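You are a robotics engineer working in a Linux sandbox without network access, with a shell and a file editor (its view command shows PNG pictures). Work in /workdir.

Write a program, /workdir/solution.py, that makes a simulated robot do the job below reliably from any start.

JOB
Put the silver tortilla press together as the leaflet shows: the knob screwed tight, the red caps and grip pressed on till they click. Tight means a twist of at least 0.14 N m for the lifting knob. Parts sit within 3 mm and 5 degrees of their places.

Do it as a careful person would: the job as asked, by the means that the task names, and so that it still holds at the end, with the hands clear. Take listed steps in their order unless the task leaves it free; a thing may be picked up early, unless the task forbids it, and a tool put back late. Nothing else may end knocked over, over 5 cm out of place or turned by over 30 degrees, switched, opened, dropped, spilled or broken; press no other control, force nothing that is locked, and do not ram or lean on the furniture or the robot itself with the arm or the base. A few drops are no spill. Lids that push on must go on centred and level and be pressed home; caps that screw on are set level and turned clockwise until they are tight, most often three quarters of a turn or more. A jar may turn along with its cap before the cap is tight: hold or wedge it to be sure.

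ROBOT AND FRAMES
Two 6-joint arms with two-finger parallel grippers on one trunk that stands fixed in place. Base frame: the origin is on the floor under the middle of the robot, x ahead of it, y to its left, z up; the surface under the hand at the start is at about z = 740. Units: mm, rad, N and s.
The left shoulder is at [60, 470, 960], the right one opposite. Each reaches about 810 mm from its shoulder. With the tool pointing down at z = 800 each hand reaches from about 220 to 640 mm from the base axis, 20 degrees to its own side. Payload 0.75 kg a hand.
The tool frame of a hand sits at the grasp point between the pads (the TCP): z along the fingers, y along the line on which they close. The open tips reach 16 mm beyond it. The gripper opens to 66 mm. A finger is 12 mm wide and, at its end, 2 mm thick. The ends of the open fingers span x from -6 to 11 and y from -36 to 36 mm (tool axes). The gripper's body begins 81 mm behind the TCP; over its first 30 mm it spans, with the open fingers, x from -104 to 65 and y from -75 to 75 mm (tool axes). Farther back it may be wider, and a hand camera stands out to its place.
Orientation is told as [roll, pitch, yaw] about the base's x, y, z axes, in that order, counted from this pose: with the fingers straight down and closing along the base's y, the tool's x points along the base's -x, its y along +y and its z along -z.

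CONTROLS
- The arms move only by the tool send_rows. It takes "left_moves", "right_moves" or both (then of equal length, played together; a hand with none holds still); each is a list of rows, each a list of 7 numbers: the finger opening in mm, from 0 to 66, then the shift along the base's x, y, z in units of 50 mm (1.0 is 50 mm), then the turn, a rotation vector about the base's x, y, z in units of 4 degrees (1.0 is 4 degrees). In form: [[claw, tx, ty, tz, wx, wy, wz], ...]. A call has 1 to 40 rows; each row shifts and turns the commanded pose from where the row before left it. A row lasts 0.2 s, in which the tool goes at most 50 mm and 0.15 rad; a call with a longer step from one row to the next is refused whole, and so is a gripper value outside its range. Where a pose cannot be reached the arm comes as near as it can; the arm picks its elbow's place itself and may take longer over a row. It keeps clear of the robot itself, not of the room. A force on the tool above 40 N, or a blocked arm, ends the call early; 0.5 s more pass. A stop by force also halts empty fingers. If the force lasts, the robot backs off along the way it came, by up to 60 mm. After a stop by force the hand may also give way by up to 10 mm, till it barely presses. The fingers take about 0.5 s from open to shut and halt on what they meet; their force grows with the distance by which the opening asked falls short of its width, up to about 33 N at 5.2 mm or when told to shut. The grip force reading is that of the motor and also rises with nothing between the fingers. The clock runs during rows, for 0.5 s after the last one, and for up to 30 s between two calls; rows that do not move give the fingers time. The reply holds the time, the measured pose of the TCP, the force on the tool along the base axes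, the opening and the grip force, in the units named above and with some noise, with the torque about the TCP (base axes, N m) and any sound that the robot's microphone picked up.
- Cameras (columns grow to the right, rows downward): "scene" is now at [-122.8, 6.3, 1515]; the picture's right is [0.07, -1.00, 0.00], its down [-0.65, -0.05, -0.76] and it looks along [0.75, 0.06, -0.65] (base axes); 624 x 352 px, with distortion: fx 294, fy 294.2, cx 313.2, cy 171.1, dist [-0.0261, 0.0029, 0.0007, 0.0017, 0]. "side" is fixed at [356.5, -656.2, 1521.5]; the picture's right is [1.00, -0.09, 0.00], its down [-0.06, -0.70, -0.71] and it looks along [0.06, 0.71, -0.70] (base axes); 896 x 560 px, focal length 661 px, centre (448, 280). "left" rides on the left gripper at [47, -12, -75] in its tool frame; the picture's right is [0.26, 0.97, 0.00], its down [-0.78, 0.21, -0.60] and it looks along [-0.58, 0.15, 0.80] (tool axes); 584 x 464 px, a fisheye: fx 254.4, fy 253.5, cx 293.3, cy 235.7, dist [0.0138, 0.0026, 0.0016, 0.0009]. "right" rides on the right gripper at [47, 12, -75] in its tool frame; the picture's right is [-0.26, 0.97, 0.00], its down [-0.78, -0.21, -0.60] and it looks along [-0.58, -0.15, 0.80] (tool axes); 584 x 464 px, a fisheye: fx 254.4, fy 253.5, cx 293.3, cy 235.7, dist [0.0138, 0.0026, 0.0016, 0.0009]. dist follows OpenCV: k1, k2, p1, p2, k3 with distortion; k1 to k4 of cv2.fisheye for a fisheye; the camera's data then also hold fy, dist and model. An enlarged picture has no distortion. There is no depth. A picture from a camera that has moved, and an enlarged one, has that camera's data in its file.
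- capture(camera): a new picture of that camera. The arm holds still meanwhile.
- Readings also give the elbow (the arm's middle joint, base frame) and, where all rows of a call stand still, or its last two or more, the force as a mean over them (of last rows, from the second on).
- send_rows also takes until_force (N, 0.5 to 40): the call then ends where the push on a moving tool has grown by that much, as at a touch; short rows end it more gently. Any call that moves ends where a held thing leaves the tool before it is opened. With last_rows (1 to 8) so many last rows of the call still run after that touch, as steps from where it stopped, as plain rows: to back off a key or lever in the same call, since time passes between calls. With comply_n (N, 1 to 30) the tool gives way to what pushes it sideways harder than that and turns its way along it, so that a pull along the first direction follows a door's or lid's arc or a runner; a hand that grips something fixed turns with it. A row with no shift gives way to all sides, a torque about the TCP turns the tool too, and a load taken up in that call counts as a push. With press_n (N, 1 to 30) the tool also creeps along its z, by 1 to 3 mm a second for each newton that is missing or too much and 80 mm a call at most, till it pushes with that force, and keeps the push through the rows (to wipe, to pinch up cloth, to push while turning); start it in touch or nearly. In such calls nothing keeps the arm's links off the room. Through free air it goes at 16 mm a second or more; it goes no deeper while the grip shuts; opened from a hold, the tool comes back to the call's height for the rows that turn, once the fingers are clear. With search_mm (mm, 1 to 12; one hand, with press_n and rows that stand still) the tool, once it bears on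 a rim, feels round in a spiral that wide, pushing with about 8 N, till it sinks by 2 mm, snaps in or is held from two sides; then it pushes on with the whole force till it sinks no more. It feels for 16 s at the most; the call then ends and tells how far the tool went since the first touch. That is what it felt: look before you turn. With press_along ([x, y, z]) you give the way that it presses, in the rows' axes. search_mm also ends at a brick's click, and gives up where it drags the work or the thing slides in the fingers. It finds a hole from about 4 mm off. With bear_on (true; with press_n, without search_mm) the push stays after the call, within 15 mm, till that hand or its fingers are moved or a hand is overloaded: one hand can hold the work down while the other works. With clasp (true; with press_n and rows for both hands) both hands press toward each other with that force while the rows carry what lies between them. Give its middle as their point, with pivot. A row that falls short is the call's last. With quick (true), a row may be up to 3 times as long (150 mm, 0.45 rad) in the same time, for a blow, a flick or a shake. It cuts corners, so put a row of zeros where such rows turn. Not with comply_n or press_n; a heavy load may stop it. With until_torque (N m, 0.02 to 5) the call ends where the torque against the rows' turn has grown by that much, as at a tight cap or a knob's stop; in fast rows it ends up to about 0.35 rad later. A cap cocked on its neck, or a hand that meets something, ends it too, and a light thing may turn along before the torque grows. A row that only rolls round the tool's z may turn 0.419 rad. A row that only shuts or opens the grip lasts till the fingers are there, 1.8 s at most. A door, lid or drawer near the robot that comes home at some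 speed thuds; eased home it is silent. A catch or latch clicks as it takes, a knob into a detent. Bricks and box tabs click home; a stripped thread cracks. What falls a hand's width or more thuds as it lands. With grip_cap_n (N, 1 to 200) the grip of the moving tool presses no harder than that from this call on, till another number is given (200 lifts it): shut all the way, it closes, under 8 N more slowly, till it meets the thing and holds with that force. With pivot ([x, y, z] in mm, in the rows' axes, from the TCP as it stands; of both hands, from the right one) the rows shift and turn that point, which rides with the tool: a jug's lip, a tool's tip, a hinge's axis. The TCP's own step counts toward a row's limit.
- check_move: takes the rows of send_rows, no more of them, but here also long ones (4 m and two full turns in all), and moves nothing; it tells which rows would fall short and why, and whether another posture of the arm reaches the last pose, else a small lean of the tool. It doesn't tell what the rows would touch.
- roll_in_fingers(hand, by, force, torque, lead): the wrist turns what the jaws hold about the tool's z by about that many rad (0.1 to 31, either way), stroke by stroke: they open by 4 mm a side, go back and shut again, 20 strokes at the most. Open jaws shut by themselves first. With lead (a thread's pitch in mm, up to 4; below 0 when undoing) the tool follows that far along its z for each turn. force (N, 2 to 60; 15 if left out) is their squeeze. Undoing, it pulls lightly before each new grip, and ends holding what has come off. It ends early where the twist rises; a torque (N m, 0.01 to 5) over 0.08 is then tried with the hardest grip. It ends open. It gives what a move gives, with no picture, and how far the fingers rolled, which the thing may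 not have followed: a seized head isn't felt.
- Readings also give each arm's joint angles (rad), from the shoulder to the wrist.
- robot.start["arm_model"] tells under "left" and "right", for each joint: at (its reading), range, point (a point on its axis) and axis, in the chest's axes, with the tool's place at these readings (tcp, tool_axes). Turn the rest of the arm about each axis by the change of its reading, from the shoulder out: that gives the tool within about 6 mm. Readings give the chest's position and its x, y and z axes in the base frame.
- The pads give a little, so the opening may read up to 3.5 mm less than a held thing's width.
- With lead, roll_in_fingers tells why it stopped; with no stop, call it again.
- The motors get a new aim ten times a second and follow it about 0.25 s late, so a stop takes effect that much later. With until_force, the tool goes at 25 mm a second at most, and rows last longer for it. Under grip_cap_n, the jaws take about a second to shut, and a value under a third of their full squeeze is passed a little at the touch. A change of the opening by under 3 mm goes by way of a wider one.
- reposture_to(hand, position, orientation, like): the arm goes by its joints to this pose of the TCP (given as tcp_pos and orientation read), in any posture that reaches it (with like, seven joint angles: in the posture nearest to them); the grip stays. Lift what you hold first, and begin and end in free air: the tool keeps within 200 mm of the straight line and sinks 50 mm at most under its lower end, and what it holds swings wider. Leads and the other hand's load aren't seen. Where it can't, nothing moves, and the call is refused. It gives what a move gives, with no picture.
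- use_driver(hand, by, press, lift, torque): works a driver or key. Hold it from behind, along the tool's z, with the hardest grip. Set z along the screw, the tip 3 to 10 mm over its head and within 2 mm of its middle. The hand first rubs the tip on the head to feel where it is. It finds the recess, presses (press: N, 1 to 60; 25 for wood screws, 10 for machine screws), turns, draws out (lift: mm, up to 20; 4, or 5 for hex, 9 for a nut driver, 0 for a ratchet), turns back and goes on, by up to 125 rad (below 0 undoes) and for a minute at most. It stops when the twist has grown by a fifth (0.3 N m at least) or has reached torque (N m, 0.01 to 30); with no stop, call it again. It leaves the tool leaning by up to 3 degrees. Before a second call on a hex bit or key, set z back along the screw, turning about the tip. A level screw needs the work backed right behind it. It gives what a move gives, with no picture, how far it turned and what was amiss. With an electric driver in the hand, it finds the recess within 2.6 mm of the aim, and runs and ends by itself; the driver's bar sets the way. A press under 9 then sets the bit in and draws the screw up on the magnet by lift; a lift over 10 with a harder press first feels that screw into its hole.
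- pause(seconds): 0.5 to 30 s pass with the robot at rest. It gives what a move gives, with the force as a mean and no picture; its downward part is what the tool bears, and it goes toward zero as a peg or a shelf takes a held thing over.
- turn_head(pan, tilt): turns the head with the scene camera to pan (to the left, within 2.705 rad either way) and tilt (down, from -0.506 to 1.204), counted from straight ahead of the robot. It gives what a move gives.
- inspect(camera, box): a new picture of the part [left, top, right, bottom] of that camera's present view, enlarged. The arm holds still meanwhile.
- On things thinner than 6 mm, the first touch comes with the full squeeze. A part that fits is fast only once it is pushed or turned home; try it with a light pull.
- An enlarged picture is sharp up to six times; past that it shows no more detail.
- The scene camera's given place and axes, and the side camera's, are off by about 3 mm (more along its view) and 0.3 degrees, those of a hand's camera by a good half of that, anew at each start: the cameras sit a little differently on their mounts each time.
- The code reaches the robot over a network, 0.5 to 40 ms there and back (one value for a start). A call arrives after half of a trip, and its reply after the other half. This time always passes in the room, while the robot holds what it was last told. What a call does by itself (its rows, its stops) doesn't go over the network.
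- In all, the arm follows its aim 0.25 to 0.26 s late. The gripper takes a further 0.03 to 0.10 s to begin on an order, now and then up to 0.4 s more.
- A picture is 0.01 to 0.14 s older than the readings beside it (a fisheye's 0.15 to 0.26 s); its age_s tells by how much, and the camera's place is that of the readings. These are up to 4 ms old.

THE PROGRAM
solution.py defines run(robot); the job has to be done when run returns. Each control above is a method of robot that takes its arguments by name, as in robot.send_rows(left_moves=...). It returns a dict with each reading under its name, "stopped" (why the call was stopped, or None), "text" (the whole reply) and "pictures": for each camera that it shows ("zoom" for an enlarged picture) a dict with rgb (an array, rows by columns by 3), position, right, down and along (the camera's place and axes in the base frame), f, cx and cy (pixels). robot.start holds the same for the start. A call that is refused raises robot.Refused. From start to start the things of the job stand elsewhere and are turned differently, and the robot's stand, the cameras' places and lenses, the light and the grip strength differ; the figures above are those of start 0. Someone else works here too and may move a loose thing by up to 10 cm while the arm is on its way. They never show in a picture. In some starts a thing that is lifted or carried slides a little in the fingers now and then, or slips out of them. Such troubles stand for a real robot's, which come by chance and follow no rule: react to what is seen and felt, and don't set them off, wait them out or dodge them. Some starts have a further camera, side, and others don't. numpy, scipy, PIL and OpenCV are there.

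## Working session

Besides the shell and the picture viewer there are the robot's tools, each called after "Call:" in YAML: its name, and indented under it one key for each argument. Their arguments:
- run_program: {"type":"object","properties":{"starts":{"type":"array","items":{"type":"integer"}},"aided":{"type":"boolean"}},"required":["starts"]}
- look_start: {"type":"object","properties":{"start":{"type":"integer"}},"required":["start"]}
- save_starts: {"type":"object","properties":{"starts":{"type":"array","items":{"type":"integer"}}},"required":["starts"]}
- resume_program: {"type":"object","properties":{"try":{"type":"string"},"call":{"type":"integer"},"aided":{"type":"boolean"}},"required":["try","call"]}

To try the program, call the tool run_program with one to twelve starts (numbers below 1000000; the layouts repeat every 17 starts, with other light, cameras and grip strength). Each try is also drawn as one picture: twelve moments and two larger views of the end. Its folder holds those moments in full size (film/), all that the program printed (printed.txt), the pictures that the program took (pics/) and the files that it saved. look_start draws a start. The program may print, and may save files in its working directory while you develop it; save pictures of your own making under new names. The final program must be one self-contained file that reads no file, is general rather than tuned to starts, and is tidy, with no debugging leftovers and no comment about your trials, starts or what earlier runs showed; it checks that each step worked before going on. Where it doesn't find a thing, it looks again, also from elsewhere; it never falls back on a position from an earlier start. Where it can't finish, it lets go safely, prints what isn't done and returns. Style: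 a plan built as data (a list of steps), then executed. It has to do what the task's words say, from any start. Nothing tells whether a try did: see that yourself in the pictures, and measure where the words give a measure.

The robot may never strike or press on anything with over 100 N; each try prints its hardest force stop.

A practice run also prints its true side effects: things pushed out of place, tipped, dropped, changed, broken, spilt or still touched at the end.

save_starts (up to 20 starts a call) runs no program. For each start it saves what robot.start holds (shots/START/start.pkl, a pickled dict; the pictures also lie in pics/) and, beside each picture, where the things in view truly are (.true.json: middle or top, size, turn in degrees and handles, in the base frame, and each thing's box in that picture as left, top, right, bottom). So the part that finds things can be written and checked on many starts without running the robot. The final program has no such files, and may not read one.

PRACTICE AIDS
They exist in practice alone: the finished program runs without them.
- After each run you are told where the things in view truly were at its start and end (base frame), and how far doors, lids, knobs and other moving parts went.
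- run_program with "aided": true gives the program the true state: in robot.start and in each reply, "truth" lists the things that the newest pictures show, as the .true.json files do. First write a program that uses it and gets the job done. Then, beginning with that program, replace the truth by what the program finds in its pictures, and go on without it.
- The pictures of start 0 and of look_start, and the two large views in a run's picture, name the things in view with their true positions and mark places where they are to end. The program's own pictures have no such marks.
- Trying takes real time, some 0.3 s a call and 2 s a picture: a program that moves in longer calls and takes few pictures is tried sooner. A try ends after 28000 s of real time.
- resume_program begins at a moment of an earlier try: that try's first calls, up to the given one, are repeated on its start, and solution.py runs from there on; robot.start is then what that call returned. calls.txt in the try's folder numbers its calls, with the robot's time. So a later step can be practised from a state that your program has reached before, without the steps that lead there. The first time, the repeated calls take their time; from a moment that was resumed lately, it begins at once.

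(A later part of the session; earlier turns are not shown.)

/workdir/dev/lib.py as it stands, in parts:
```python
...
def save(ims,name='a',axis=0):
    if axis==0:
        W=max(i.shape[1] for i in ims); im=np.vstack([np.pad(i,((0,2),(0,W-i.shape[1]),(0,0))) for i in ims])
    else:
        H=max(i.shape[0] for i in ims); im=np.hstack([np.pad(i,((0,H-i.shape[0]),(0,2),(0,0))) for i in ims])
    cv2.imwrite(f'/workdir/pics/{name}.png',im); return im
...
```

```bash
cd /workdir; cmp solution.py old/solution_final_052.py && echo same; ls -la --time-style=full-iso runs/052_start102 | head -n 12; ls -la --time-style=full-iso runs/051_start1*/film.png; pgrep -af python
```

```text
same
total 1468
drwxr-xr-x   4 agent agent    4096 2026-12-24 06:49:51.034308406 +0000 .
drwxr-xr-x 163 agent agent    4096 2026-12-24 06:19:14.370220602 +0000 ..
-rw-r--r--   1 agent agent   18706 1970-01-01 00:00:00.000000000 +0000 calls.txt
drwxr-xr-x   2 agent agent    4096 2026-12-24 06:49:50.962308402 +0000 film
-rw-r--r--   1 agent agent 1296022 1970-01-01 00:00:00.000000000 +0000 film.png
drwxr-xr-x   2 agent agent   20480 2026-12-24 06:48:49.317624427 +0000 pics
-rw-r--r--   1 agent agent      36 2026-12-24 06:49:01.433580601 +0000 printed.txt
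-rw-r--r--   1 agent agent  143149 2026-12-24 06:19:14.374935700 +0000 solution.py
-rw-r--r-- 1 agent agent 1356427 1970-01-01 00:00:00.000000000 +0000 runs/051_start101/film.png
-rw-r--r-- 1 agent agent 1256726 1970-01-01 00:00:00.000000000 +0000 runs/051_start102/film.png
-rw-r--r-- 1 agent agent 1324242 1970-01-01 00:00:00.000000000 +0000 runs/051_start104/film.png
-rw-r--r-- 1 agent agent 1365588 1970-01-01 00:00:00.000000000 +0000 runs/051_start106/film.png
-rw-r--r-- 1 agent agent 1336617 1970-01-01 00:00:00.000000000 +0000 runs/051_start107/film.png
-rw-r--r-- 1 agent agent 1316510 1970-01-01 00:00:00.000000000 +0000 runs/051_start108/film.png
-rw-r--r-- 1 agent agent 1352246 1970-01-01 00:00:00.000000000 +0000 runs/051_start109/film.png
-rw-r--r-- 1 agent agent 1366974 1970-01-01 00:00:00.000000000 +0000 runs/051_start110/film.png
-rw-r--r-- 1 agent agent 1304916 1970-01-01 00:00:00.000000000 +0000 runs/051_start111/film.png
-rw-r--r-- 1 agent agent 1331766 1970-01-01 00:00:00.000000000 +0000 runs/051_start112/film.png
-rw-r--r-- 1 agent agent 1349925 1970-01-01 00:00:00.000000000 +0000 runs/051_start113/film.png
-rw-r--r-- 1 agent agent 1337265 1970-01-01 00:00:00.000000000 +0000 runs/051_start114/film.png
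```

View /workdir/runs/052_start102/film.png

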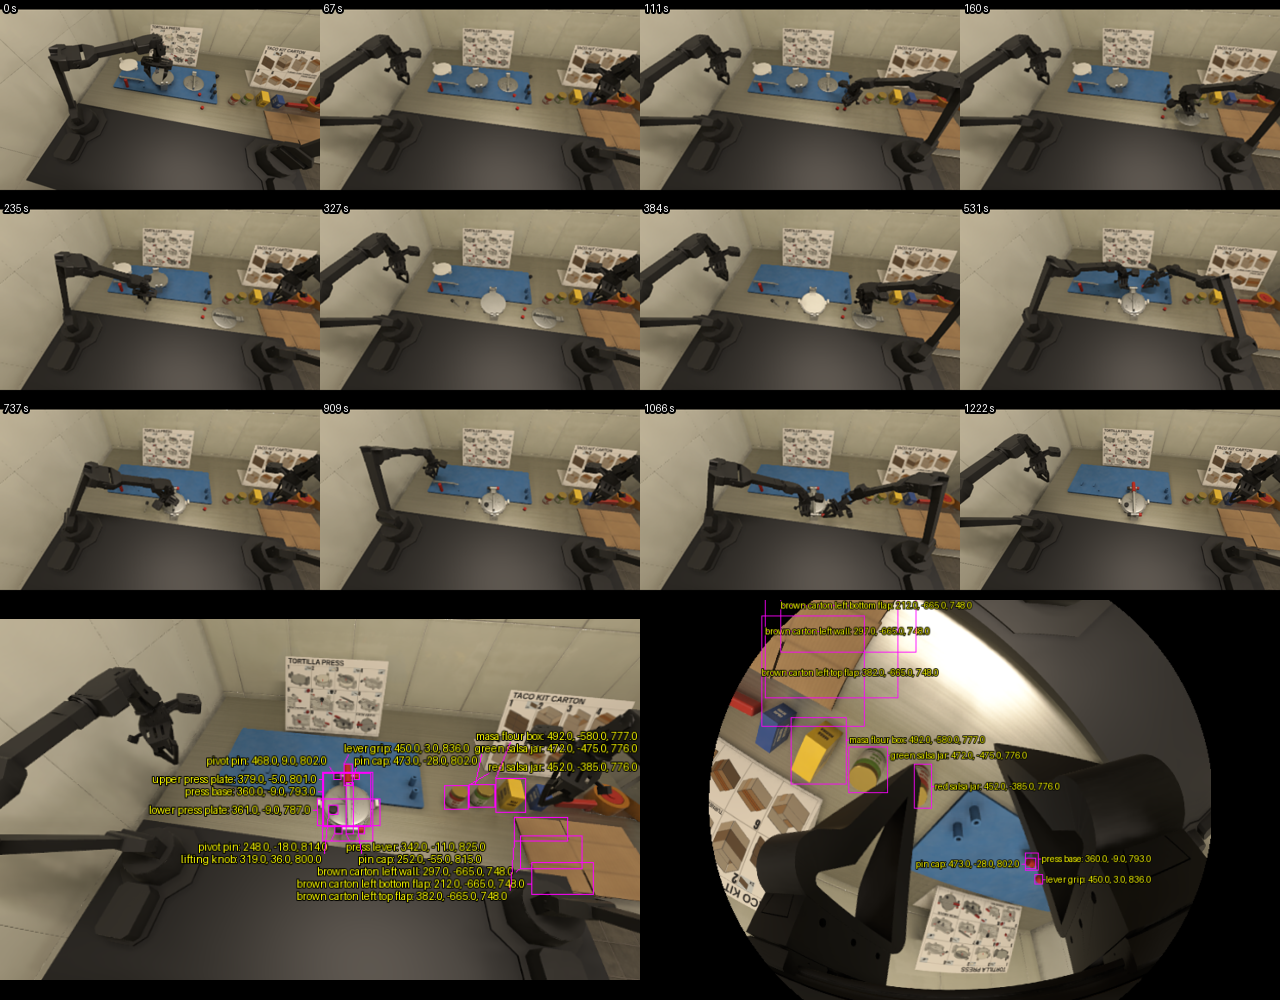

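Call:
run_program:
  starts: [115,116,117,118,119,120,121,122,123,124]

```text
start 115: the program ran to its end; ended at 1438 s after 998 calls; force stops 1, the hardest at 40 N; side effects: none; picture: runs/053_start115/film.png
truly, at the start (base frame, mm): press base middle [574.0, 273.0, 798.0], turned -90.0 degrees; lower press plate middle [630.0, 525.0, 766.0], turned 93.0 degrees; upper press plate middle [590.0, 58.0, 772.0], turned -90.0 degrees; press lever middle [500.0, 539.0, 770.0], turned 180.0 degrees; pivot pin middle [449.0, -77.0, 792.0], turned -90.0 degrees; pivot pin middle [509.0, -77.0, 792.0], turned -90.0 degrees; pin cap middle [659.0, -174.0, 749.0], turned -132.0 degrees; pin cap middle [444.0, -152.0, 749.0], turned -39.0 degrees; lever grip middle [370.0, 72.0, 779.0], turned 91.0 degrees; lifting knob middle [395.0, 275.0, 753.0], turned -81.0 degrees; red salsa jar middle [452.0, -235.0, 776.0], turned -100.0 degrees; green salsa jar middle [472.0, -325.0, 776.0], turned -98.0 degrees; blue parts board middle [574.0, 273.0, 768.0], turned -90.0 degrees; masa flour box middle [492.0, -430.0, 777.0], turned -7.0 degrees
truly, at the end (base frame, mm): press base middle [384.0, 96.0, 793.0], turned 88.0 degrees; lower press plate middle [383.0, 96.0, 787.0], turned 88.0 degrees; upper press plate middle [363.0, 97.0, 796.0], turned 88.0 degrees; press lever middle [395.0, 96.0, 828.0], turned 88.0 degrees; pivot pin middle [275.0, 96.0, 778.0], turned 178.0 degrees; pivot pin middle [489.0, 89.0, 838.0], turned 178.0 degrees; pin cap middle [490.0, 126.0, 838.0], turned 179.0 degrees; pin cap middle [276.0, 133.0, 778.0], turned -2.0 degrees; lever grip middle [286.0, 100.0, 816.0], turned 84.0 degrees; lifting knob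 middle [415.0, 48.0, 807.0], turned -18.0 degrees; brown carton left wall middle [297.0, -515.0, 748.0], turned to 2.0 degrees (shut 90.0, open 0.0); brown carton left bottom flap middle [212.0, -515.0, 748.0], turned to 0.0 degrees (shut 90.0, open 0.0); brown carton middle [297.0, -545.0, 742.0], turned -90.0 degrees; brown carton left top flap middle [382.0, -515.0, 748.0], turned to 0.0 degrees (shut 90.0, open 0.0); brown carton front bottom flap middle [208.0, -545.0, 742.0], turned to 0.0 degrees (shut 90.0, open 0.0); brown carton front top flap middle [386.0, -545.0, 742.0], turned to 0.0 degrees (shut 90.0, open 0.0)
truly, parts that move: brown carton left wall turns from 90 (shut) to 0 (open) degrees: 2 at the start, 2 to 2 on the way, 2 at the end; brown carton left bottom flap turns from 90 (shut) to 0 (open) degrees: 0 at the start, 0 to 0 on the way, 0 at the end; brown carton front bottom flap turns from 90 (shut) to 0 (open) degrees: 0 at the start, 0 to 0 on the way, 0 at the end; brown carton left top flap turns from 90 (shut) to 0 (open) degrees: 0 at the start, 0 to 0 on the way, 0 at the end; brown carton front top flap turns from 90 (shut) to 0 (open) degrees: 0 at the start, 0 to 0 on the way, 0 at the end
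The tortilla press is put together.

start 116: the program ran to its end; ended at 1369 s after 1023 calls; force stops 1, the hardest at 55 N; side effects: none; picture: runs/053_start116/film.png
truly, at the start (base frame, mm): press base middle [572.0, 71.0, 798.0], turned -90.0 degrees; lower press plate middle [631.0, 358.0, 766.0], turned 105.0 degrees; upper press plate middle [587.0, -144.0, 772.0], turned -90.0 degrees; press lever middle [497.0, 337.0, 770.0], turned 180.0 degrees; pivot pin middle [446.0, -278.0, 792.0], turned -90.0 degrees; pivot pin middle [506.0, -279.0, 792.0], turned -90.0 degrees; pin cap middle [434.0, -107.0, 761.0], turned -26.0 degrees; pin cap middle [424.0, -57.0, 761.0], turned 101.0 degrees; lever grip middle [416.0, 350.0, 791.0], turned 16.0 degrees; lifting knob middle [692.0, -329.0, 753.0], turned 151.0 degrees; blue parts board middle [572.0, 71.0, 768.0], turned -90.0 degrees; red salsa jar middle [452.0, -435.0, 776.0], turned -100.0 degrees
truly, at the end (base frame, mm): press base middle [345.0, -40.0, 793.0], turned -93.0 degrees; lower press plate middle [346.0, -40.0, 786.0], turned 87.0 degrees; upper press plate middle [364.0, -41.0, 800.0], turned -94.0 degrees; press lever middle [327.0, -39.0, 824.0], turned -93.0 degrees; pivot pin middle [233.0, -30.0, 815.0], turned 177.0 degrees; pivot pin middle [454.0, -42.0, 801.0], turned 176.0 degrees; pin cap middle [231.0, -67.0, 815.0], turned 178.0 degrees; pin cap middle [452.0, -79.0, 801.0], turned 178.0 degrees; lever grip middle [436.0, -45.0, 835.0], turned -93.0 degrees; lifting knob middle [311.0, 10.0, 800.0], turned -23.0 degrees; red salsa jar middle [452.0, -435.0, 776.0], turned -100.0 degrees; green salsa jar middle [472.0, -525.0, 776.0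], turned -98.0 degrees; masa flour box middle [492.0, -630.0, 777.0], turned -7.0 degrees; brown carton left wall middle [297.0, -715.0, 748.0], turned to 2.0 degrees (shut 90.0, open 0.0); brown carton left bottom flap middle [212.0, -715.0, 748.0], turned to 0.0 degrees (shut 90.0, open 0.0); brown carton left top flap middle [382.0, -715.0, 748.0], turned to 0.0 degrees (shut 90.0, open 0.0)
truly, parts that move: brown carton left wall turns from 90 (shut) to 0 (open) degrees: 2 at the start, 2 to 2 on the way, 2 at the end; brown carton left bottom flap turns from 90 (shut) to 0 (open) degrees: 0 at the start, 0 to 0 on the way, 0 at the end; brown carton left top flap turns from 90 (shut) to 0 (open) degrees: 0 at the start, 0 to 0 on the way, 0 at the end
The tortilla press is put together.

start 117: the program ran to its end; ended at 1701 s after 1293 calls; force stops 2, the hardest at 42 N; side effects: none; picture: runs/053_start117/film.png
truly, at the start (base frame, mm): press base middle [572.0, 160.0, 798.0], turned -90.0 degrees; lower press plate middle [665.0, 450.0, 766.0], turned 90.0 degrees; upper press plate middle [588.0, -55.0, 772.0], turned -90.0 degrees; press lever middle [497.0, 426.0, 770.0], turned -180.0 degrees; pivot pin middle [447.0, -190.0, 792.0], turned -90.0 degrees; pivot pin middle [507.0, -190.0, 792.0], turned -90.0 degrees; pin cap middle [423.0, -85.0, 761.0], turned -23.0 degrees; pin cap middle [723.0, -201.0, 761.0], turned -138.0 degrees; lever grip middle [378.0, 260.0, 779.0], turned 57.0 degrees; lifting knob middle [360.0, -147.0, 753.0], turned -158.0 degrees; red salsa jar middle [452.0, -335.0, 776.0], turned -100.0 degrees; green salsa jar middle [472.0, -425.0, 776.0], turned -98.0 degrees; blue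 parts board middle [572.0, 160.0, 768.0], turned -90.0 degrees
truly, at the end (base frame, mm): press base middle [349.0, 12.0, 793.0], turned -93.0 degrees; lower press plate middle [350.0, 11.0, 787.0], turned 87.0 degrees; upper press plate middle [368.0, 10.0, 800.0], turned -93.0 degrees; press lever middle [332.0, 12.0, 825.0], turned -94.0 degrees; pivot pin middle [238.0, 22.0, 815.0], turned -3.0 degrees; pivot pin middle [459.0, 9.0, 801.0], turned 177.0 degrees; pin cap middle [456.0, -28.0, 801.0], turned 176.0 degrees; pin cap middle [235.0, -15.0, 814.0], turned 177.0 degrees; lever grip middle [441.0, 5.0, 835.0], turned 65.0 degrees; lifting knob middle [315.0, 61.0, 800.0], turned 145.0 degrees; green salsa jar middle [472.0, -425.0, 776.0], turned -98.0 degrees; red salsa jar middle [452.0, -335.0, 776.0], turned -100.0 degrees; brown carton left wall middle [297.0, -615.0, 748.0], turned to 2.0 degrees (shut 90.0, open 0.0); brown carton left bottom flap middle [212.0, -615.0, 748.0], turned to 0.0 degrees (shut 90.0, open 0.0); masa flour box middle [492.0, -530.0, 777.0], turned -7.0 degrees; brown carton left top flap middle [382.0, -615.0, 748.0], turned to 0.0 degrees (shut 90.0, open 0.0)
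truly, parts that move: brown carton left wall turns from 90 (shut) to 0 (open) degrees: 2 at the start, 2 to 2 on the way, 2 at the end; brown carton left bottom flap turns from 90 (shut) to 0 (open) degrees: 0 at the start, 0 to 0 on the way, 0 at the end; brown carton left top flap turns from 90 (shut) to 0 (open) degrees: 0 at the start, 0 to 0 on the way, 0 at the end
The tortilla press is put together.

start 118: the program ran to its end; ended at 1364 s after 1020 calls; force stops 0; side effects: none; picture: runs/053_start118/film.png
truly, at the start (base frame, mm): press base middle [622.0, 160.0, 798.0], turned -90.0 degrees; lower press plate middle [718.0, 509.0, 766.0], turned -112.0 degrees; upper press plate middle [638.0, -55.0, 772.0], turned -90.0 degrees; press lever middle [547.0, 426.0, 770.0], turned -180.0 degrees; pivot pin middle [497.0, -190.0, 792.0], turned -90.0 degrees; pivot pin middle [557.0, -190.0, 792.0], turned -90.0 degrees; pin cap middle [400.0, -148.0, 749.0], turned -116.0 degrees; pin cap middle [521.0, -247.0, 749.0], turned 42.0 degrees; lever grip middle [543.0, 276.0, 791.0], turned -161.0 degrees; lifting knob middle [401.0, 60.0, 753.0], turned -176.0 degrees; red salsa jar middle [502.0, -335.0, 776.0], turned -100.0 degrees
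truly, at the end (base frame, mm): press base middle [337.0, 18.0, 786.0], turned -88.0 degrees; lower press plate middle [338.0, 17.0, 780.0], turned 92.0 degrees; upper press plate middle [357.0, 18.0, 792.0], turned -88.0 degrees; press lever middle [323.0, 16.0, 820.0], turned -88.0 degrees; pivot pin middle [228.0, 18.0, 820.0], turned 1.0 degrees; pivot pin middle [447.0, 25.0, 783.0], turned 2.0 degrees; pin cap middle [448.0, -12.0, 783.0], turned 2.0 degrees; pin cap middle [229.0, -19.0, 820.0], turned 179.0 degrees; lever grip middle [432.0, 19.0, 820.0], turned 91.0 degrees; lifting knob middle [300.0, 62.0, 797.0], turned 142.0 degrees; brown carton left bottom flap middle [262.0, -615.0, 748.0], turned to 0.0 degrees (shut 90.0, open 0.0); brown carton left wall middle [347.0, -615.0, 748.0], turned to 2.0 degrees (shut 90.0, open 0.0); brown carton front bottom flap middle [258.0, -645.0, 742.0], turned to 0.0 degrees (shut 90.0, open 0.0); green salsa jar middle [522.0, -425.0, 776.0], turned -98.0 degrees; red salsa jar middle [502.0, -335.0, 776.0], turned -100.0 degrees; brown carton middle [347.0, -645.0, 742.0], turned -90.0 degrees
truly, parts that move: brown carton left bottom flap turns from 90 (shut) to 0 (open) degrees: 0 at the start, 0 to 0 on the way, 0 at the end; brown carton left wall turns from 90 (shut) to 0 (open) degrees: 2 at the start, 2 to 2 on the way, 2 at the end; brown carton front bottom flap turns from 90 (shut) to 0 (open) degrees: 0 at the start, 0 to 0 on the way, 0 at the end; brown carton left top flap turns from 90 (shut) to 0 (open) degrees: 0 at the start, 0 to 0 on the way, 0 at the end; brown carton front top flap turns from 90 (shut) to 0 (open) degrees: 0 at the start, 0 to 0 on the way, 0 at the end
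The tortilla press is put together.

start 119: the program ran to its end; ended at 1420 s after 1047 calls; force stops 0; side effects: none; picture: runs/053_start119/film.png
truly, at the start (base frame, mm): press base middle [558.0, 137.0, 798.0], turned -74.0 degrees; lower press plate middle [668.0, 466.0, 766.0], turned -115.0 degrees; upper press plate middle [588.0, -105.0, 772.0], turned -90.0 degrees; press lever middle [497.0, 376.0, 770.0], turned -180.0 degrees; pivot pin middle [447.0, -240.0, 792.0], turned -90.0 degrees; pivot pin middle [507.0, -240.0, 792.0], turned -90.0 degrees; pin cap middle [356.0, -176.0, 749.0], turned 55.0 degrees; pin cap middle [457.0, -153.0, 761.0], turned -89.0 degrees; lever grip middle [430.0, 387.0, 791.0], turned -92.0 degrees; lifting knob middle [679.0, -291.0, 753.0], turned 86.0 degrees; red salsa jar middle [452.0, -385.0, 776.0], turned -100.0 degrees; green salsa jar middle [472.0, -475.0, 776.0], turned -98.0 degrees; blue parts board middle [572.0, 110.0, 768.0], turned -90.0 degrees
truly, at the end (base frame, mm): press base middle [364.0, -26.0, 793.0], turned -91.0 degrees; lower press plate middle [365.0, -28.0, 787.0], turned 89.0 degrees; upper press plate middle [383.0, -26.0, 801.0], turned -92.0 degrees; press lever middle [346.0, -26.0, 825.0], turned -92.0 degrees; pivot pin middle [252.0, -19.0, 814.0], turned -2.0 degrees; pivot pin middle [473.0, -25.0, 802.0], turned 178.0 degrees; pin cap middle [472.0, -62.0, 802.0], turned 178.0 degrees; pin cap middle [251.0, -57.0, 814.0], turned -1.0 degrees; lever grip middle [455.0, -30.0, 836.0], turned 104.0 degrees; lifting knob middle [329.0, 23.0, 800.0], turned 135.0 degrees; red salsa jar middle [452.0, -385.0, 776.0], turned -100.0 degrees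; green salsa jar middle [472.0, -475.0, 776.0], turned -98.0 degrees; brown carton left wall middle [297.0, -665.0, 748.0], turned to 2.0 degrees (shut 90.0, open 0.0); masa flour box middle [492.0, -580.0, 777.0], turned -7.0 degrees; brown carton left bottom flap middle [212.0, -665.0, 748.0], turned to 0.0 degrees (shut 90.0, open 0.0); brown carton left top flap middle [382.0, -665.0, 748.0], turned to 0.0 degrees (shut 90.0, open 0.0)
truly, parts that move: brown carton left wall turns from 90 (shut) to 0 (open) degrees: 2 at the start, 2 to 2 on the way, 2 at the end; brown carton left bottom flap turns from 90 (shut) to 0 (open) degrees: 0 at the start, 0 to 0 on the way, 0 at the end; brown carton left top flap turns from 90 (shut) to 0 (open) degrees: 0 at the start, 0 to 0 on the way, 0 at the end
The tortilla press is put together.

start 120: the program ran to its end; ended at 1207 s after 856 calls; force stops 0; side effects: none; picture: runs/053_start120/film.png
truly, at the start (base frame, mm): press base middle [572.0, 160.0, 798.0], turned -90.0 degrees; lower press plate middle [640.0, 357.0, 766.0], turned -176.0 degrees; upper press plate middle [588.0, -55.0, 772.0], turned -90.0 degrees; press lever middle [497.0, 426.0, 770.0], turned -180.0 degrees; pivot pin middle [447.0, -190.0, 792.0], turned -90.0 degrees; pivot pin middle [507.0, -190.0, 792.0], turned -90.0 degrees; pin cap middle [385.0, -120.0, 749.0], turned 111.0 degrees; pin cap middle [541.0, -270.0, 749.0], turned -171.0 degrees; lever grip middle [370.0, 168.0, 779.0], turned 34.0 degrees; lifting knob middle [385.0, 42.0, 753.0], turned 104.0 degrees; red salsa jar middle [452.0, -335.0, 776.0], turned -100.0 degrees; green salsa jar middle [472.0, -425.0, 776.0], turned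 -98.0 degrees
truly, at the end (base frame, mm): press base middle [348.0, -8.0, 793.0], turned -93.0 degrees; lower press plate middle [349.0, -9.0, 786.0], turned 87.0 degrees; upper press plate middle [368.0, -8.0, 800.0], turned -94.0 degrees; press lever middle [331.0, -7.0, 825.0], turned -93.0 degrees; pivot pin middle [236.0, 1.0, 815.0], turned 178.0 degrees; pivot pin middle [458.0, -10.0, 800.0], turned 177.0 degrees; pin cap middle [235.0, -36.0, 815.0], turned -3.0 degrees; pin cap middle [456.0, -47.0, 800.0], turned 177.0 degrees; lever grip middle [440.0, -13.0, 835.0], turned -91.0 degrees; lifting knob middle [316.0, 42.0, 800.0], turned 83.0 degrees; green salsa jar middle [472.0, -425.0, 776.0], turned -98.0 degrees; brown carton left wall middle [297.0, -615.0, 748.0], turned to 2.0 degrees (shut 90.0, open 0.0); red salsa jar middle [452.0, -335.0, 776.0], turned -100.0 degrees; brown carton left bottom flap middle [212.0, -615.0, 748.0], turned to 0.0 degrees (shut 90.0, open 0.0); masa flour box middle [492.0, -530.0, 777.0], turned -7.0 degrees; brown carton left top flap middle [382.0, -615.0, 748.0], turned to 0.0 degrees (shut 90.0, open 0.0)
truly, parts that move: brown carton left wall turns from 90 (shut) to 0 (open) degrees: 2 at the start, 2 to 2 on the way, 2 at the end; brown carton left bottom flap turns from 90 (shut) to 0 (open) degrees: 0 at the start, 0 to 0 on the way, 0 at the end; brown carton left top flap turns from 90 (shut) to 0 (open) degrees: 0 at the start, 0 to 0 on the way, 0 at the end; brown carton front top flap turns from 90 (shut) to 0 (open) degrees: 0 at the start, 0 to 0 on the way, 0 at the end
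The tortilla press is put together.

start 121: the program ran to its end; ended at 1395 s after 1035 calls; force stops 0; side effects: none; picture: runs/053_start121/film.png
truly, at the start (base frame, mm): press base middle [572.0, 160.0, 798.0], turned -90.0 degrees; lower press plate middle [627.0, 462.0, 766.0], turned -81.0 degrees; upper press plate middle [639.0, -44.0, 772.0], turned -94.0 degrees; press lever middle [497.0, 426.0, 770.0], turned -180.0 degrees; pivot pin middle [447.0, -190.0, 792.0], turned -90.0 degrees; pivot pin middle [507.0, -190.0, 792.0], turned -90.0 degrees; pin cap middle [447.0, -266.0, 749.0], turned -147.0 degrees; pin cap middle [481.0, -24.0, 761.0], turned -50.0 degrees; lever grip middle [624.0, 295.0, 791.0], turned 78.0 degrees; lifting knob middle [347.0, 116.0, 753.0], turned -7.0 degrees; red salsa jar middle [452.0, -335.0, 776.0], turned -100.0 degrees; green salsa jar middle [472.0, -425.0, 776.0], turned -98.0 degrees; blue parts board middle [572.0, 160.0, 768.0], turned -90.0 degrees
truly, at the end (base frame, mm): press base middle [360.0, 8.0, 793.0], turned -88.0 degrees; lower press plate middle [360.0, 6.0, 787.0], turned -87.0 degrees; upper press plate middle [379.0, 8.0, 801.0], turned -88.0 degrees; press lever middle [340.0, 7.0, 825.0], turned -88.0 degrees; pivot pin middle [246.0, 8.0, 814.0], turned 1.0 degrees; pivot pin middle [469.0, 15.0, 802.0], turned -178.0 degrees; pin cap middle [247.0, -29.0, 814.0], turned 2.0 degrees; pin cap middle [470.0, -22.0, 802.0], turned -178.0 degrees; lever grip middle [449.0, 11.0, 836.0], turned -37.0 degrees; lifting knob middle [322.0, 53.0, 800.0], turned -52.0 degrees; green salsa jar middle [472.0, -425.0, 776.0], turned -98.0 degrees; brown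 carton left wall middle [297.0, -615.0, 748.0], turned to 2.0 degrees (shut 90.0, open 0.0); brown carton left bottom flap middle [212.0, -615.0, 748.0], turned to 0.0 degrees (shut 90.0, open 0.0); red salsa jar middle [452.0, -335.0, 776.0], turned -100.0 degrees; masa flour box middle [492.0, -530.0, 777.0], turned -7.0 degrees; brown carton left top flap middle [382.0, -615.0, 748.0], turned to 0.0 degrees (shut 90.0, open 0.0)
truly, parts that move: brown carton left wall turns from 90 (shut) to 0 (open) degrees: 2 at the start, 2 to 2 on the way, 2 at the end; brown carton left bottom flap turns from 90 (shut) to 0 (open) degrees: 0 at the start, 0 to 0 on the way, 0 at the end; brown carton left top flap turns from 90 (shut) to 0 (open) degrees: 0 at the start, 0 to 0 on the way, 0 at the end; brown carton front top flap turns from 90 (shut) to 0 (open) degrees: 0 at the start, 0 to 0 on the way, 0 at the end
The tortilla press is put together.

start 122: the program ran to its end; ended at 1402 s after 1070 calls; force stops 1, the hardest at 40 N; side effects: none; picture: runs/053_start122/film.png
truly, at the start (base frame, mm): press base middle [613.0, 98.0, 798.0], turned 91.0 degrees; lower press plate middle [685.0, 337.0, 766.0], turned -89.0 degrees; upper press plate middle [646.0, -143.0, 772.0], turned -89.0 degrees; press lever middle [550.0, 336.0, 770.0], turned -179.0 degrees; pivot pin middle [507.0, -280.0, 792.0], turned -89.0 degrees; pivot pin middle [567.0, -279.0, 792.0], turned -89.0 degrees; pin cap middle [411.0, -176.0, 749.0], turned 23.0 degrees; pin cap middle [640.0, -340.0, 751.0], turned -16.0 degrees; lever grip middle [433.0, 273.0, 779.0], turned -26.0 degrees; lifting knob middle [485.0, -225.0, 765.0], turned -76.0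 degrees; brown carton left wall middle [347.0, -715.0, 748.0], turned to 2.0 degrees (shut 90.0, open 0.0); brown carton left bottom flap middle [262.0, -715.0, 748.0], turned to 0.0 degrees (shut 90.0, open 0.0); brown carton middle [347.0, -745.0, 742.0], turned -90.0 degrees; brown carton front bottom flap middle [258.0, -745.0, 742.0], turned to 0.0 degrees (shut 90.0, open 0.0); brown carton left top flap middle [432.0, -715.0, 748.0], turned to 0.0 degrees (shut 90.0, open 0.0); brown carton front top flap middle [436.0, -745.0, 742.0], turned to 0.0 degrees (shut 90.0, open 0.0)
truly, at the end (base frame, mm): press base middle [383.0, -52.0, 786.0], turned 91.0 degrees; lower press plate middle [383.0, -51.0, 780.0], turned -89.0 degrees; upper press plate middle [363.0, -51.0, 792.0], turned 91.0 degrees; press lever middle [398.0, -52.0, 820.0], turned 91.0 degrees; pivot pin middle [273.0, -57.0, 783.0], turned -179.0 degrees; pivot pin middle [493.0, -54.0, 819.0], turned -179.0 degrees; pin cap middle [273.0, -20.0, 783.0], turned -179.0 degrees; pin cap middle [492.0, -17.0, 819.0], turned -179.0 degrees; lever grip middle [289.0, -54.0, 820.0], turned 91.0 degrees; lifting knob middle [420.0, -97.0, 797.0], turned -122.0 degrees; red salsa jar middle [502.0, -435.0, 776.0], turned -100.0 degrees; green salsa jar middle [522.0, -525.0, 776.0], turned -98.0 degrees; brown carton left bottom flap middle [262.0, -715.0, 748.0], turned to 0.0 degrees (shut 90.0, open 0.0); brown carton left wall middle [347.0, -715.0, 748.0], turned to 2.0 degrees (shut 90.0, open 0.0); masa flour box middle [542.0, -630.0, 777.0], turned -7.0 degrees; brown carton front bottom flap middle [258.0, -745.0, 742.0], turned to 0.0 degrees (shut 90.0, open 0.0)
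truly, parts that move: brown carton left wall turns from 90 (shut) to 0 (open) degrees: 2 at the start, 2 to 2 on the way, 2 at the end; brown carton left bottom flap turns from 90 (shut) to 0 (open) degrees: 0 at the start, 0 to 0 on the way, 0 at the end; brown carton front bottom flap turns from 90 (shut) to 0 (open) degrees: 0 at the start, 0 to 0 on the way, 0 at the end; brown carton left top flap turns from 90 (shut) to 0 (open) degrees: 0 at the start, 0 to 0 on the way, 0 at the end; brown carton front top flap turns from 90 (shut) to 0 (open) degrees: 0 at the start, 0 to 0 on the way, 0 at the end
The tortilla press is put together.

start 123: the program ran to its end; ended at 1229 s after 904 calls; force stops 0; side effects: none; picture: runs/053_start123/film.png
truly, at the start (base frame, mm): press base middle [348.0, 203.0, 793.0], turned 160.0 degrees; lower press plate middle [644.0, 455.0, 766.0], turned -107.0 degrees; upper press plate middle [588.0, -105.0, 772.0], turned -90.0 degrees; press lever middle [497.0, 376.0, 770.0], turned 180.0 degrees; pivot pin middle [447.0, -240.0, 792.0], turned -90.0 degrees; pivot pin middle [507.0, -240.0, 792.0], turned -90.0 degrees; pin cap middle [494.0, -322.0, 749.0], turned -168.0 degrees; pin cap middle [459.0, -84.0, 761.0], turned -70.0 degrees; lever grip middle [420.0, 387.0, 791.0], turned -102.0 degrees; lifting knob middle [374.0, -251.0, 753.0], turned 172.0 degrees
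truly, at the end (base frame, mm): press base middle [400.0, -44.0, 793.0], turned 92.0 degrees; lower press plate middle [400.0, -44.0, 787.0], turned 92.0 degrees; upper press plate middle [379.0, -44.0, 796.0], turned 92.0 degrees; press lever middle [411.0, -44.0, 828.0], turned 93.0 degrees; pivot pin middle [291.0, -51.0, 778.0], turned -178.0 degrees; pivot pin middle [506.0, -44.0, 838.0], turned -178.0 degrees; pin cap middle [504.0, -7.0, 838.0], turned 2.0 degrees; pin cap middle [290.0, -14.0, 778.0], turned -178.0 degrees; lever grip middle [302.0, -49.0, 816.0], turned -90.0 degrees; lifting knob middle [436.0, -89.0, 807.0], turned -159.0 degrees; red salsa jar middle [452.0, -385.0, 776.0], turned -100.0 degrees; green salsa jar middle [472.0, -475.0, 776.0], turned -98.0 degrees; brown carton left wall middle [297.0, -665.0, 748.0], turned to 2.0 degrees (shut 90.0, open 0.0); masa flour box middle [492.0, -580.0, 777.0], turned -7.0 degrees; brown carton left bottom flap middle [212.0, -665.0, 748.0], turned to 0.0 degrees (shut 90.0, open 0.0); brown carton left top flap middle [382.0, -665.0, 748.0], turned to 0.0 degrees (shut 90.0, open 0.0)
truly, parts that move: brown carton left wall turns from 90 (shut) to 0 (open) degrees: 2 at the start, 2 to 2 on the way, 2 at the end; brown carton left bottom flap turns from 90 (shut) to 0 (open) degrees: 0 at the start, 0 to 0 on the way, 0 at the end; brown carton left top flap turns from 90 (shut) to 0 (open) degrees: 0 at the start, 0 to 0 on the way, 0 at the end; brown carton front top flap turns from 90 (shut) to 0 (open) degrees: 0 at the start, 0 to 0 on the way, 0 at the end
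The tortilla press is put together.

start 124: the program ran to its end; ended at 1381 s after 1026 calls; force stops 0; side effects: none; picture: runs/053_start124/film.png
truly, at the start (base frame, mm): press base middle [606.0, 156.0, 798.0], turned -91.0 degrees; lower press plate middle [632.0, 375.0, 766.0], turned -90.0 degrees; upper press plate middle [540.0, -110.0, 772.0], turned -84.0 degrees; press lever middle [497.0, 376.0, 770.0], turned 180.0 degrees; pivot pin middle [447.0, -240.0, 792.0], turned -90.0 degrees; pivot pin middle [507.0, -240.0, 792.0], turned -90.0 degrees; pin cap middle [344.0, -131.0, 749.0], turned -165.0 degrees; pin cap middle [494.0, -304.0, 749.0], turned -117.0 degrees; lever grip middle [367.0, 180.0, 752.0], turned -92.0 degrees; lifting knob middle [549.0, -313.0, 753.0], turned -60.0 degrees; red salsa jar middle [452.0, -385.0, 776.0], turned -100.0 degrees; blue parts board middle [572.0, 110.0, 768.0], turned -90.0 degrees; green salsa jar middle [472.0, -475.0, 776.0], turned -98.0 degrees
truly, at the end (base frame, mm): press base middle [345.0, -45.0, 793.0], turned -86.0 degrees; lower press plate middle [345.0, -45.0, 786.0], turned -86.0 degrees; upper press plate middle [364.0, -43.0, 800.0], turned -87.0 degrees; press lever middle [326.0, -47.0, 824.0], turned -86.0 degrees; pivot pin middle [454.0, -33.0, 800.0], turned 3.0 degrees; pivot pin middle [232.0, -50.0, 815.0], turned -179.0 degrees; pin cap middle [456.0, -70.0, 801.0], turned 3.0 degrees; pin cap middle [235.0, -87.0, 815.0], turned -176.0 degrees; lever grip middle [435.0, -40.0, 835.0], turned 92.0 degrees; lifting knob middle [305.0, 1.0, 799.0], turned 2.0 degrees; red salsa jar middle [452.0, -385.0, 776.0], turned -100.0 degrees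; green salsa jar middle [472.0, -475.0, 776.0], turned -98.0 degrees; brown carton left wall middle [297.0, -665.0, 748.0], turned to 2.0 degrees (shut 90.0, open 0.0); brown carton left bottom flap middle [212.0, -665.0, 748.0], turned to 0.0 degrees (shut 90.0, open 0.0); masa flour box middle [492.0, -580.0, 777.0], turned -7.0 degrees; brown carton left top flap middle [382.0, -665.0, 748.0], turned to 0.0 degrees (shut 90.0, open 0.0)
truly, parts that move: brown carton left wall turns from 90 (shut) to 0 (open) degrees: 2 at the start, 2 to 2 on the way, 2 at the end; brown carton left bottom flap turns from 90 (shut) to 0 (open) degrees: 0 at the start, 0 to 0 on the way, 0 at the end; brown carton left top flap turns from 90 (shut) to 0 (open) degrees: 0 at the start, 0 to 0 on the way, 0 at the end; brown carton front top flap turns from 90 (shut) to 0 (open) degrees: 0 at the start, 0 to 0 on the way, 0 at the end
The tortilla press is put together.
```

```bash
cd /workdir; cmp solution.py runs/053_start115/solution.py && echo "same file as tried"
python3 - <<'E'
import numpy as np
# base, lower, upper, lever, pinA, pinB, capA, capB, grip, knob
D={115:[(384,96,793),(383,96,787),(363,97,796),(395,96,828),(275,96,778),(489,89,838),(490,126,838),(276,133,778),(286,100,816),(415,48,807)],
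116:[(345,-40,793),(346,-40,786),(364,-41,800),(327,-39,824),(233,-30,815),(454,-42,801),(231,-67,815),(452,-79,801),(436,-45,835),(311,10,800)],
117:[(349,12,793),(350,11,787),(368,10,800),(332,12,825),(238,22,815),(459,9,801),(456,-28,801),(235,-15,814),(441,5,835),(315,61,800)],
118:[(337,18,786),(338,17,780),(357,18,792),(323,16,820),(228,18,820),(447,25,783),(448,-12,783),(229,-19,820),(432,19,820),(300,62,797)],
119:[(364,-26,793),(365,-28,787),(383,-26,801),(346,-26,825),(252,-19,814),(473,-25,802),(472,-62,802),(251,-57,814),(455,-30,836),(329,23,800)],
120:[(348,-8,793),(349,-9,786),(368,-8,800),(331,-7,825),(236,1,815),(458,-10,800),(235,-36,815),(456,-47,800),(440,-13,835),(316,42,800)],
121:[(360,8,793),(360,6,787),(379,8,801),(340,7,825),(246,8,814),(469,15,802),(247,-29,814),(470,-22,802),(449,11,836),(322,53,800)],
122:[(383,-52,786),(383,-51,780),(363,-51,792),(398,-52,820),(273,-57,783),(493,-54,819),(273,-20,783),(492,-17,819),(289,-54,820),(420,-97,797)],
123:[(400,-44,793),(400,-44,787),(379,-44,796),(411,-44,828),(291,-51,778),(506,-44,838),(504,-7,838),(290,-14,778),(302,-49,816),(436,-89,807)],
124:[(345,-45,793),(345,-45,786),(364,-43,800),(326,-47,824),(454,-33,800),(232,-50,815),(456,-70,801),(235,-87,815),(435,-40,835),(305,1,799)]}
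n=np.linalg.norm
for s,v in D.items():
    b,lo,u,le,p1,p2,c1,c2,g,k=np.array(v,float)
    print(s,'lower %.1f upper %.1f lever %.1f pin-pin %.1f'%(n((lo-b)[:2]),n(u-b),n(le-b),n(p1-p2)),'pin-cap',[round(float(min(n(p-c1),n(p-c2))),1) for p in (p1,p2)],'grip-lever %.1f knob-upper %.1f'%(n(g-le),n(k-u)))
E
for s in 115 116 117 122; do echo "== $s"; grep -iE "stop|force" runs/053_start$s/calls.txt | head -n 5; grep -n "reposture" runs/053_start$s/calls.txt | cut -d: -f2 | tr '\n' ';'; echo; echo -n "surveys: "; grep turn_head runs/053_start$s/calls.txt | awk '{print $2}' | tr '\n' ' '; echo; done
for s in 118 119 120 121 123 124; do echo -n "$s surveys: "; grep turn_head runs/053_start$s/calls.txt | awk '{print $2}' | tr '\n' ' '; echo; done
python3 - <<'E'
import glob
from PIL import Image, ImageDraw
W=Image.new('RGB',(5*320,2*320))
for i,s in enumerate(range(115,125)):
    fs=sorted(f for f in glob.glob(f'/workdir/runs/053_start{s}/pics/*.png') if f.endswith(('left.png','right.png')))
    fs.sort(key=lambda f:int(f.split('/')[-1].split('_')[0]))
    im=Image.open(fs[-1]).convert('RGB').crop((112,0,472,360)).resize((320,320))
    ImageDraw.Draw(im).text((4,4),str(s),fill='yellow'); W.paste(im,(i%5*320,i//5*320))
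W.save('/workdir/pics/ends.png')
E
```

```text
same file as tried
115 lower 1.0 upper 21.2 lever 36.7 pin-pin 222.4 pin-cap [37.0, 37.0] grip-lever 109.7 knob-upper 72.3
116 lower 1.0 upper 20.3 lever 35.9 pin-pin 221.8 pin-cap [37.1, 37.1] grip-lever 109.7 knob-upper 73.6
117 lower 1.4 upper 20.3 lever 36.2 pin-pin 221.8 pin-cap [37.1, 37.1] grip-lever 109.7 knob-upper 73.6
118 lower 1.4 upper 20.9 lever 36.8 pin-pin 222.2 pin-cap [37.0, 37.0] grip-lever 109.0 knob-upper 72.2
119 lower 2.2 upper 20.6 lever 36.7 pin-pin 221.4 pin-cap [38.0, 37.0] grip-lever 109.6 knob-upper 72.9
120 lower 1.4 upper 21.2 lever 36.2 pin-pin 222.8 pin-cap [37.0, 37.1] grip-lever 109.6 knob-upper 72.1
121 lower 2.0 upper 20.6 lever 37.7 pin-pin 223.4 pin-cap [37.0, 37.0] grip-lever 109.6 knob-upper 72.6
122 lower 1.0 upper 20.9 lever 37.2 pin-pin 222.9 pin-cap [37.0, 37.0] grip-lever 109.0 knob-upper 73.4
123 lower 0.0 upper 21.2 lever 36.7 pin-pin 223.3 pin-cap [37.0, 37.1] grip-lever 109.8 knob-upper 73.5
124 lower 0.0 upper 20.3 lever 36.4 pin-pin 223.2 pin-cap [37.1, 37.1] grip-lever 109.8 knob-upper 73.6
== 115
1 0.8 s reposture_to;3 1.6 s reposture_to;78 146.8 s reposture_to;112 199.5 s reposture_to;586 884.2 s reposture_to;636 943.3 s reposture_to;
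surveys: 7.8 153.7 206.1 296.6 346.9 1273.2 
== 116
1 0.8 s reposture_to;3 1.6 s reposture_to;316 427.6 s reposture_to;551 788.2 s reposture_to;
surveys: 8.0 296.2 1056.0 
== 117
1 0.8 s reposture_to;3 1.6 s reposture_to;100 172.4 s reposture_to;137 217.6 s reposture_to;693 981.0 s reposture_to;
surveys: 7.6 178.3 223.1 486.9 1201.5 1413.4 1564.2 
== 122
1 0.8 s reposture_to;3 1.6 s reposture_to;611 824.5 s reposture_to;652 874.3 s reposture_to;898 1190.6 s reposture_to;
surveys: 8.3 220.5 829.9 
118 surveys: 8.0 397.1 
119 surveys: 7.6 337.4 402.6 935.2 
120 surveys: 8.1 414.3 
121 surveys: 8.4 414.2 
123 surveys: 7.9 85.0 89.6 156.8 272.9 315.2 360.9 
124 surveys: 8.0 171.8 242.9 387.6 450.2 
```

View /workdir/pics/ends.png

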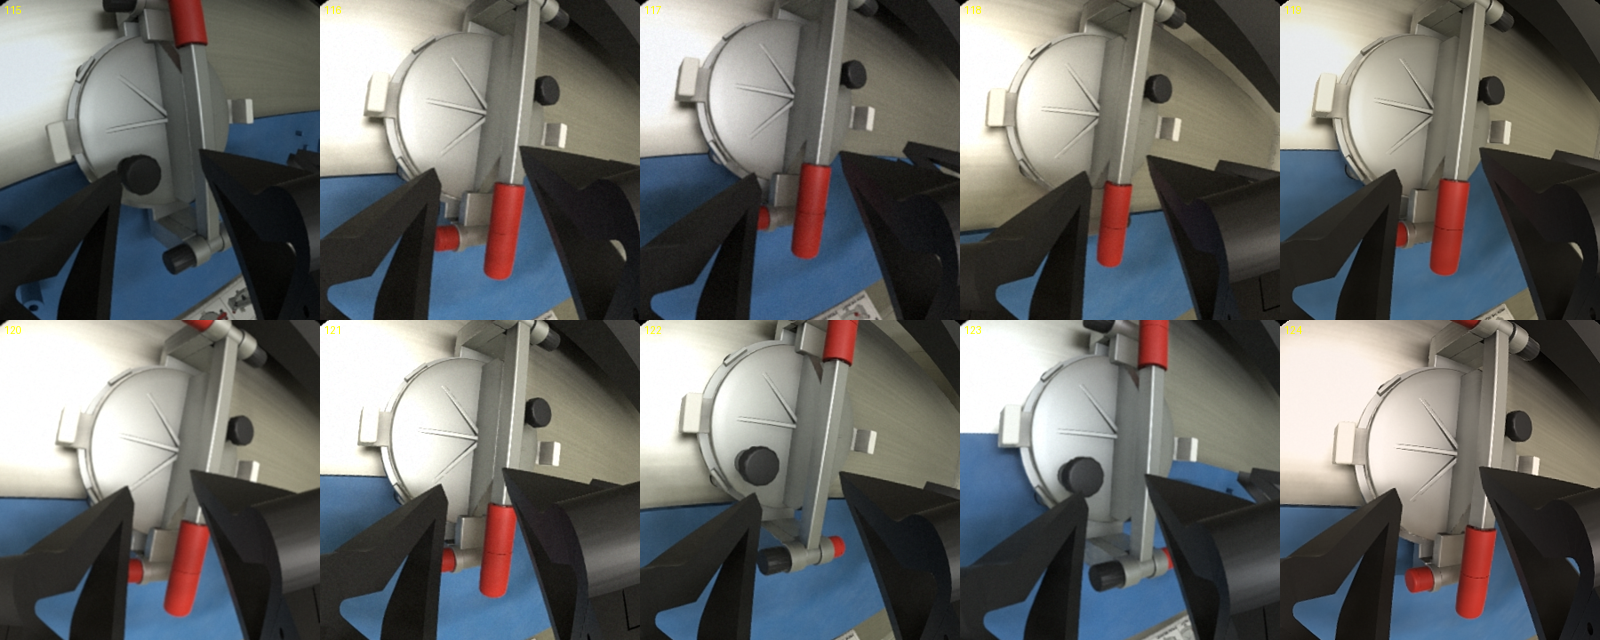

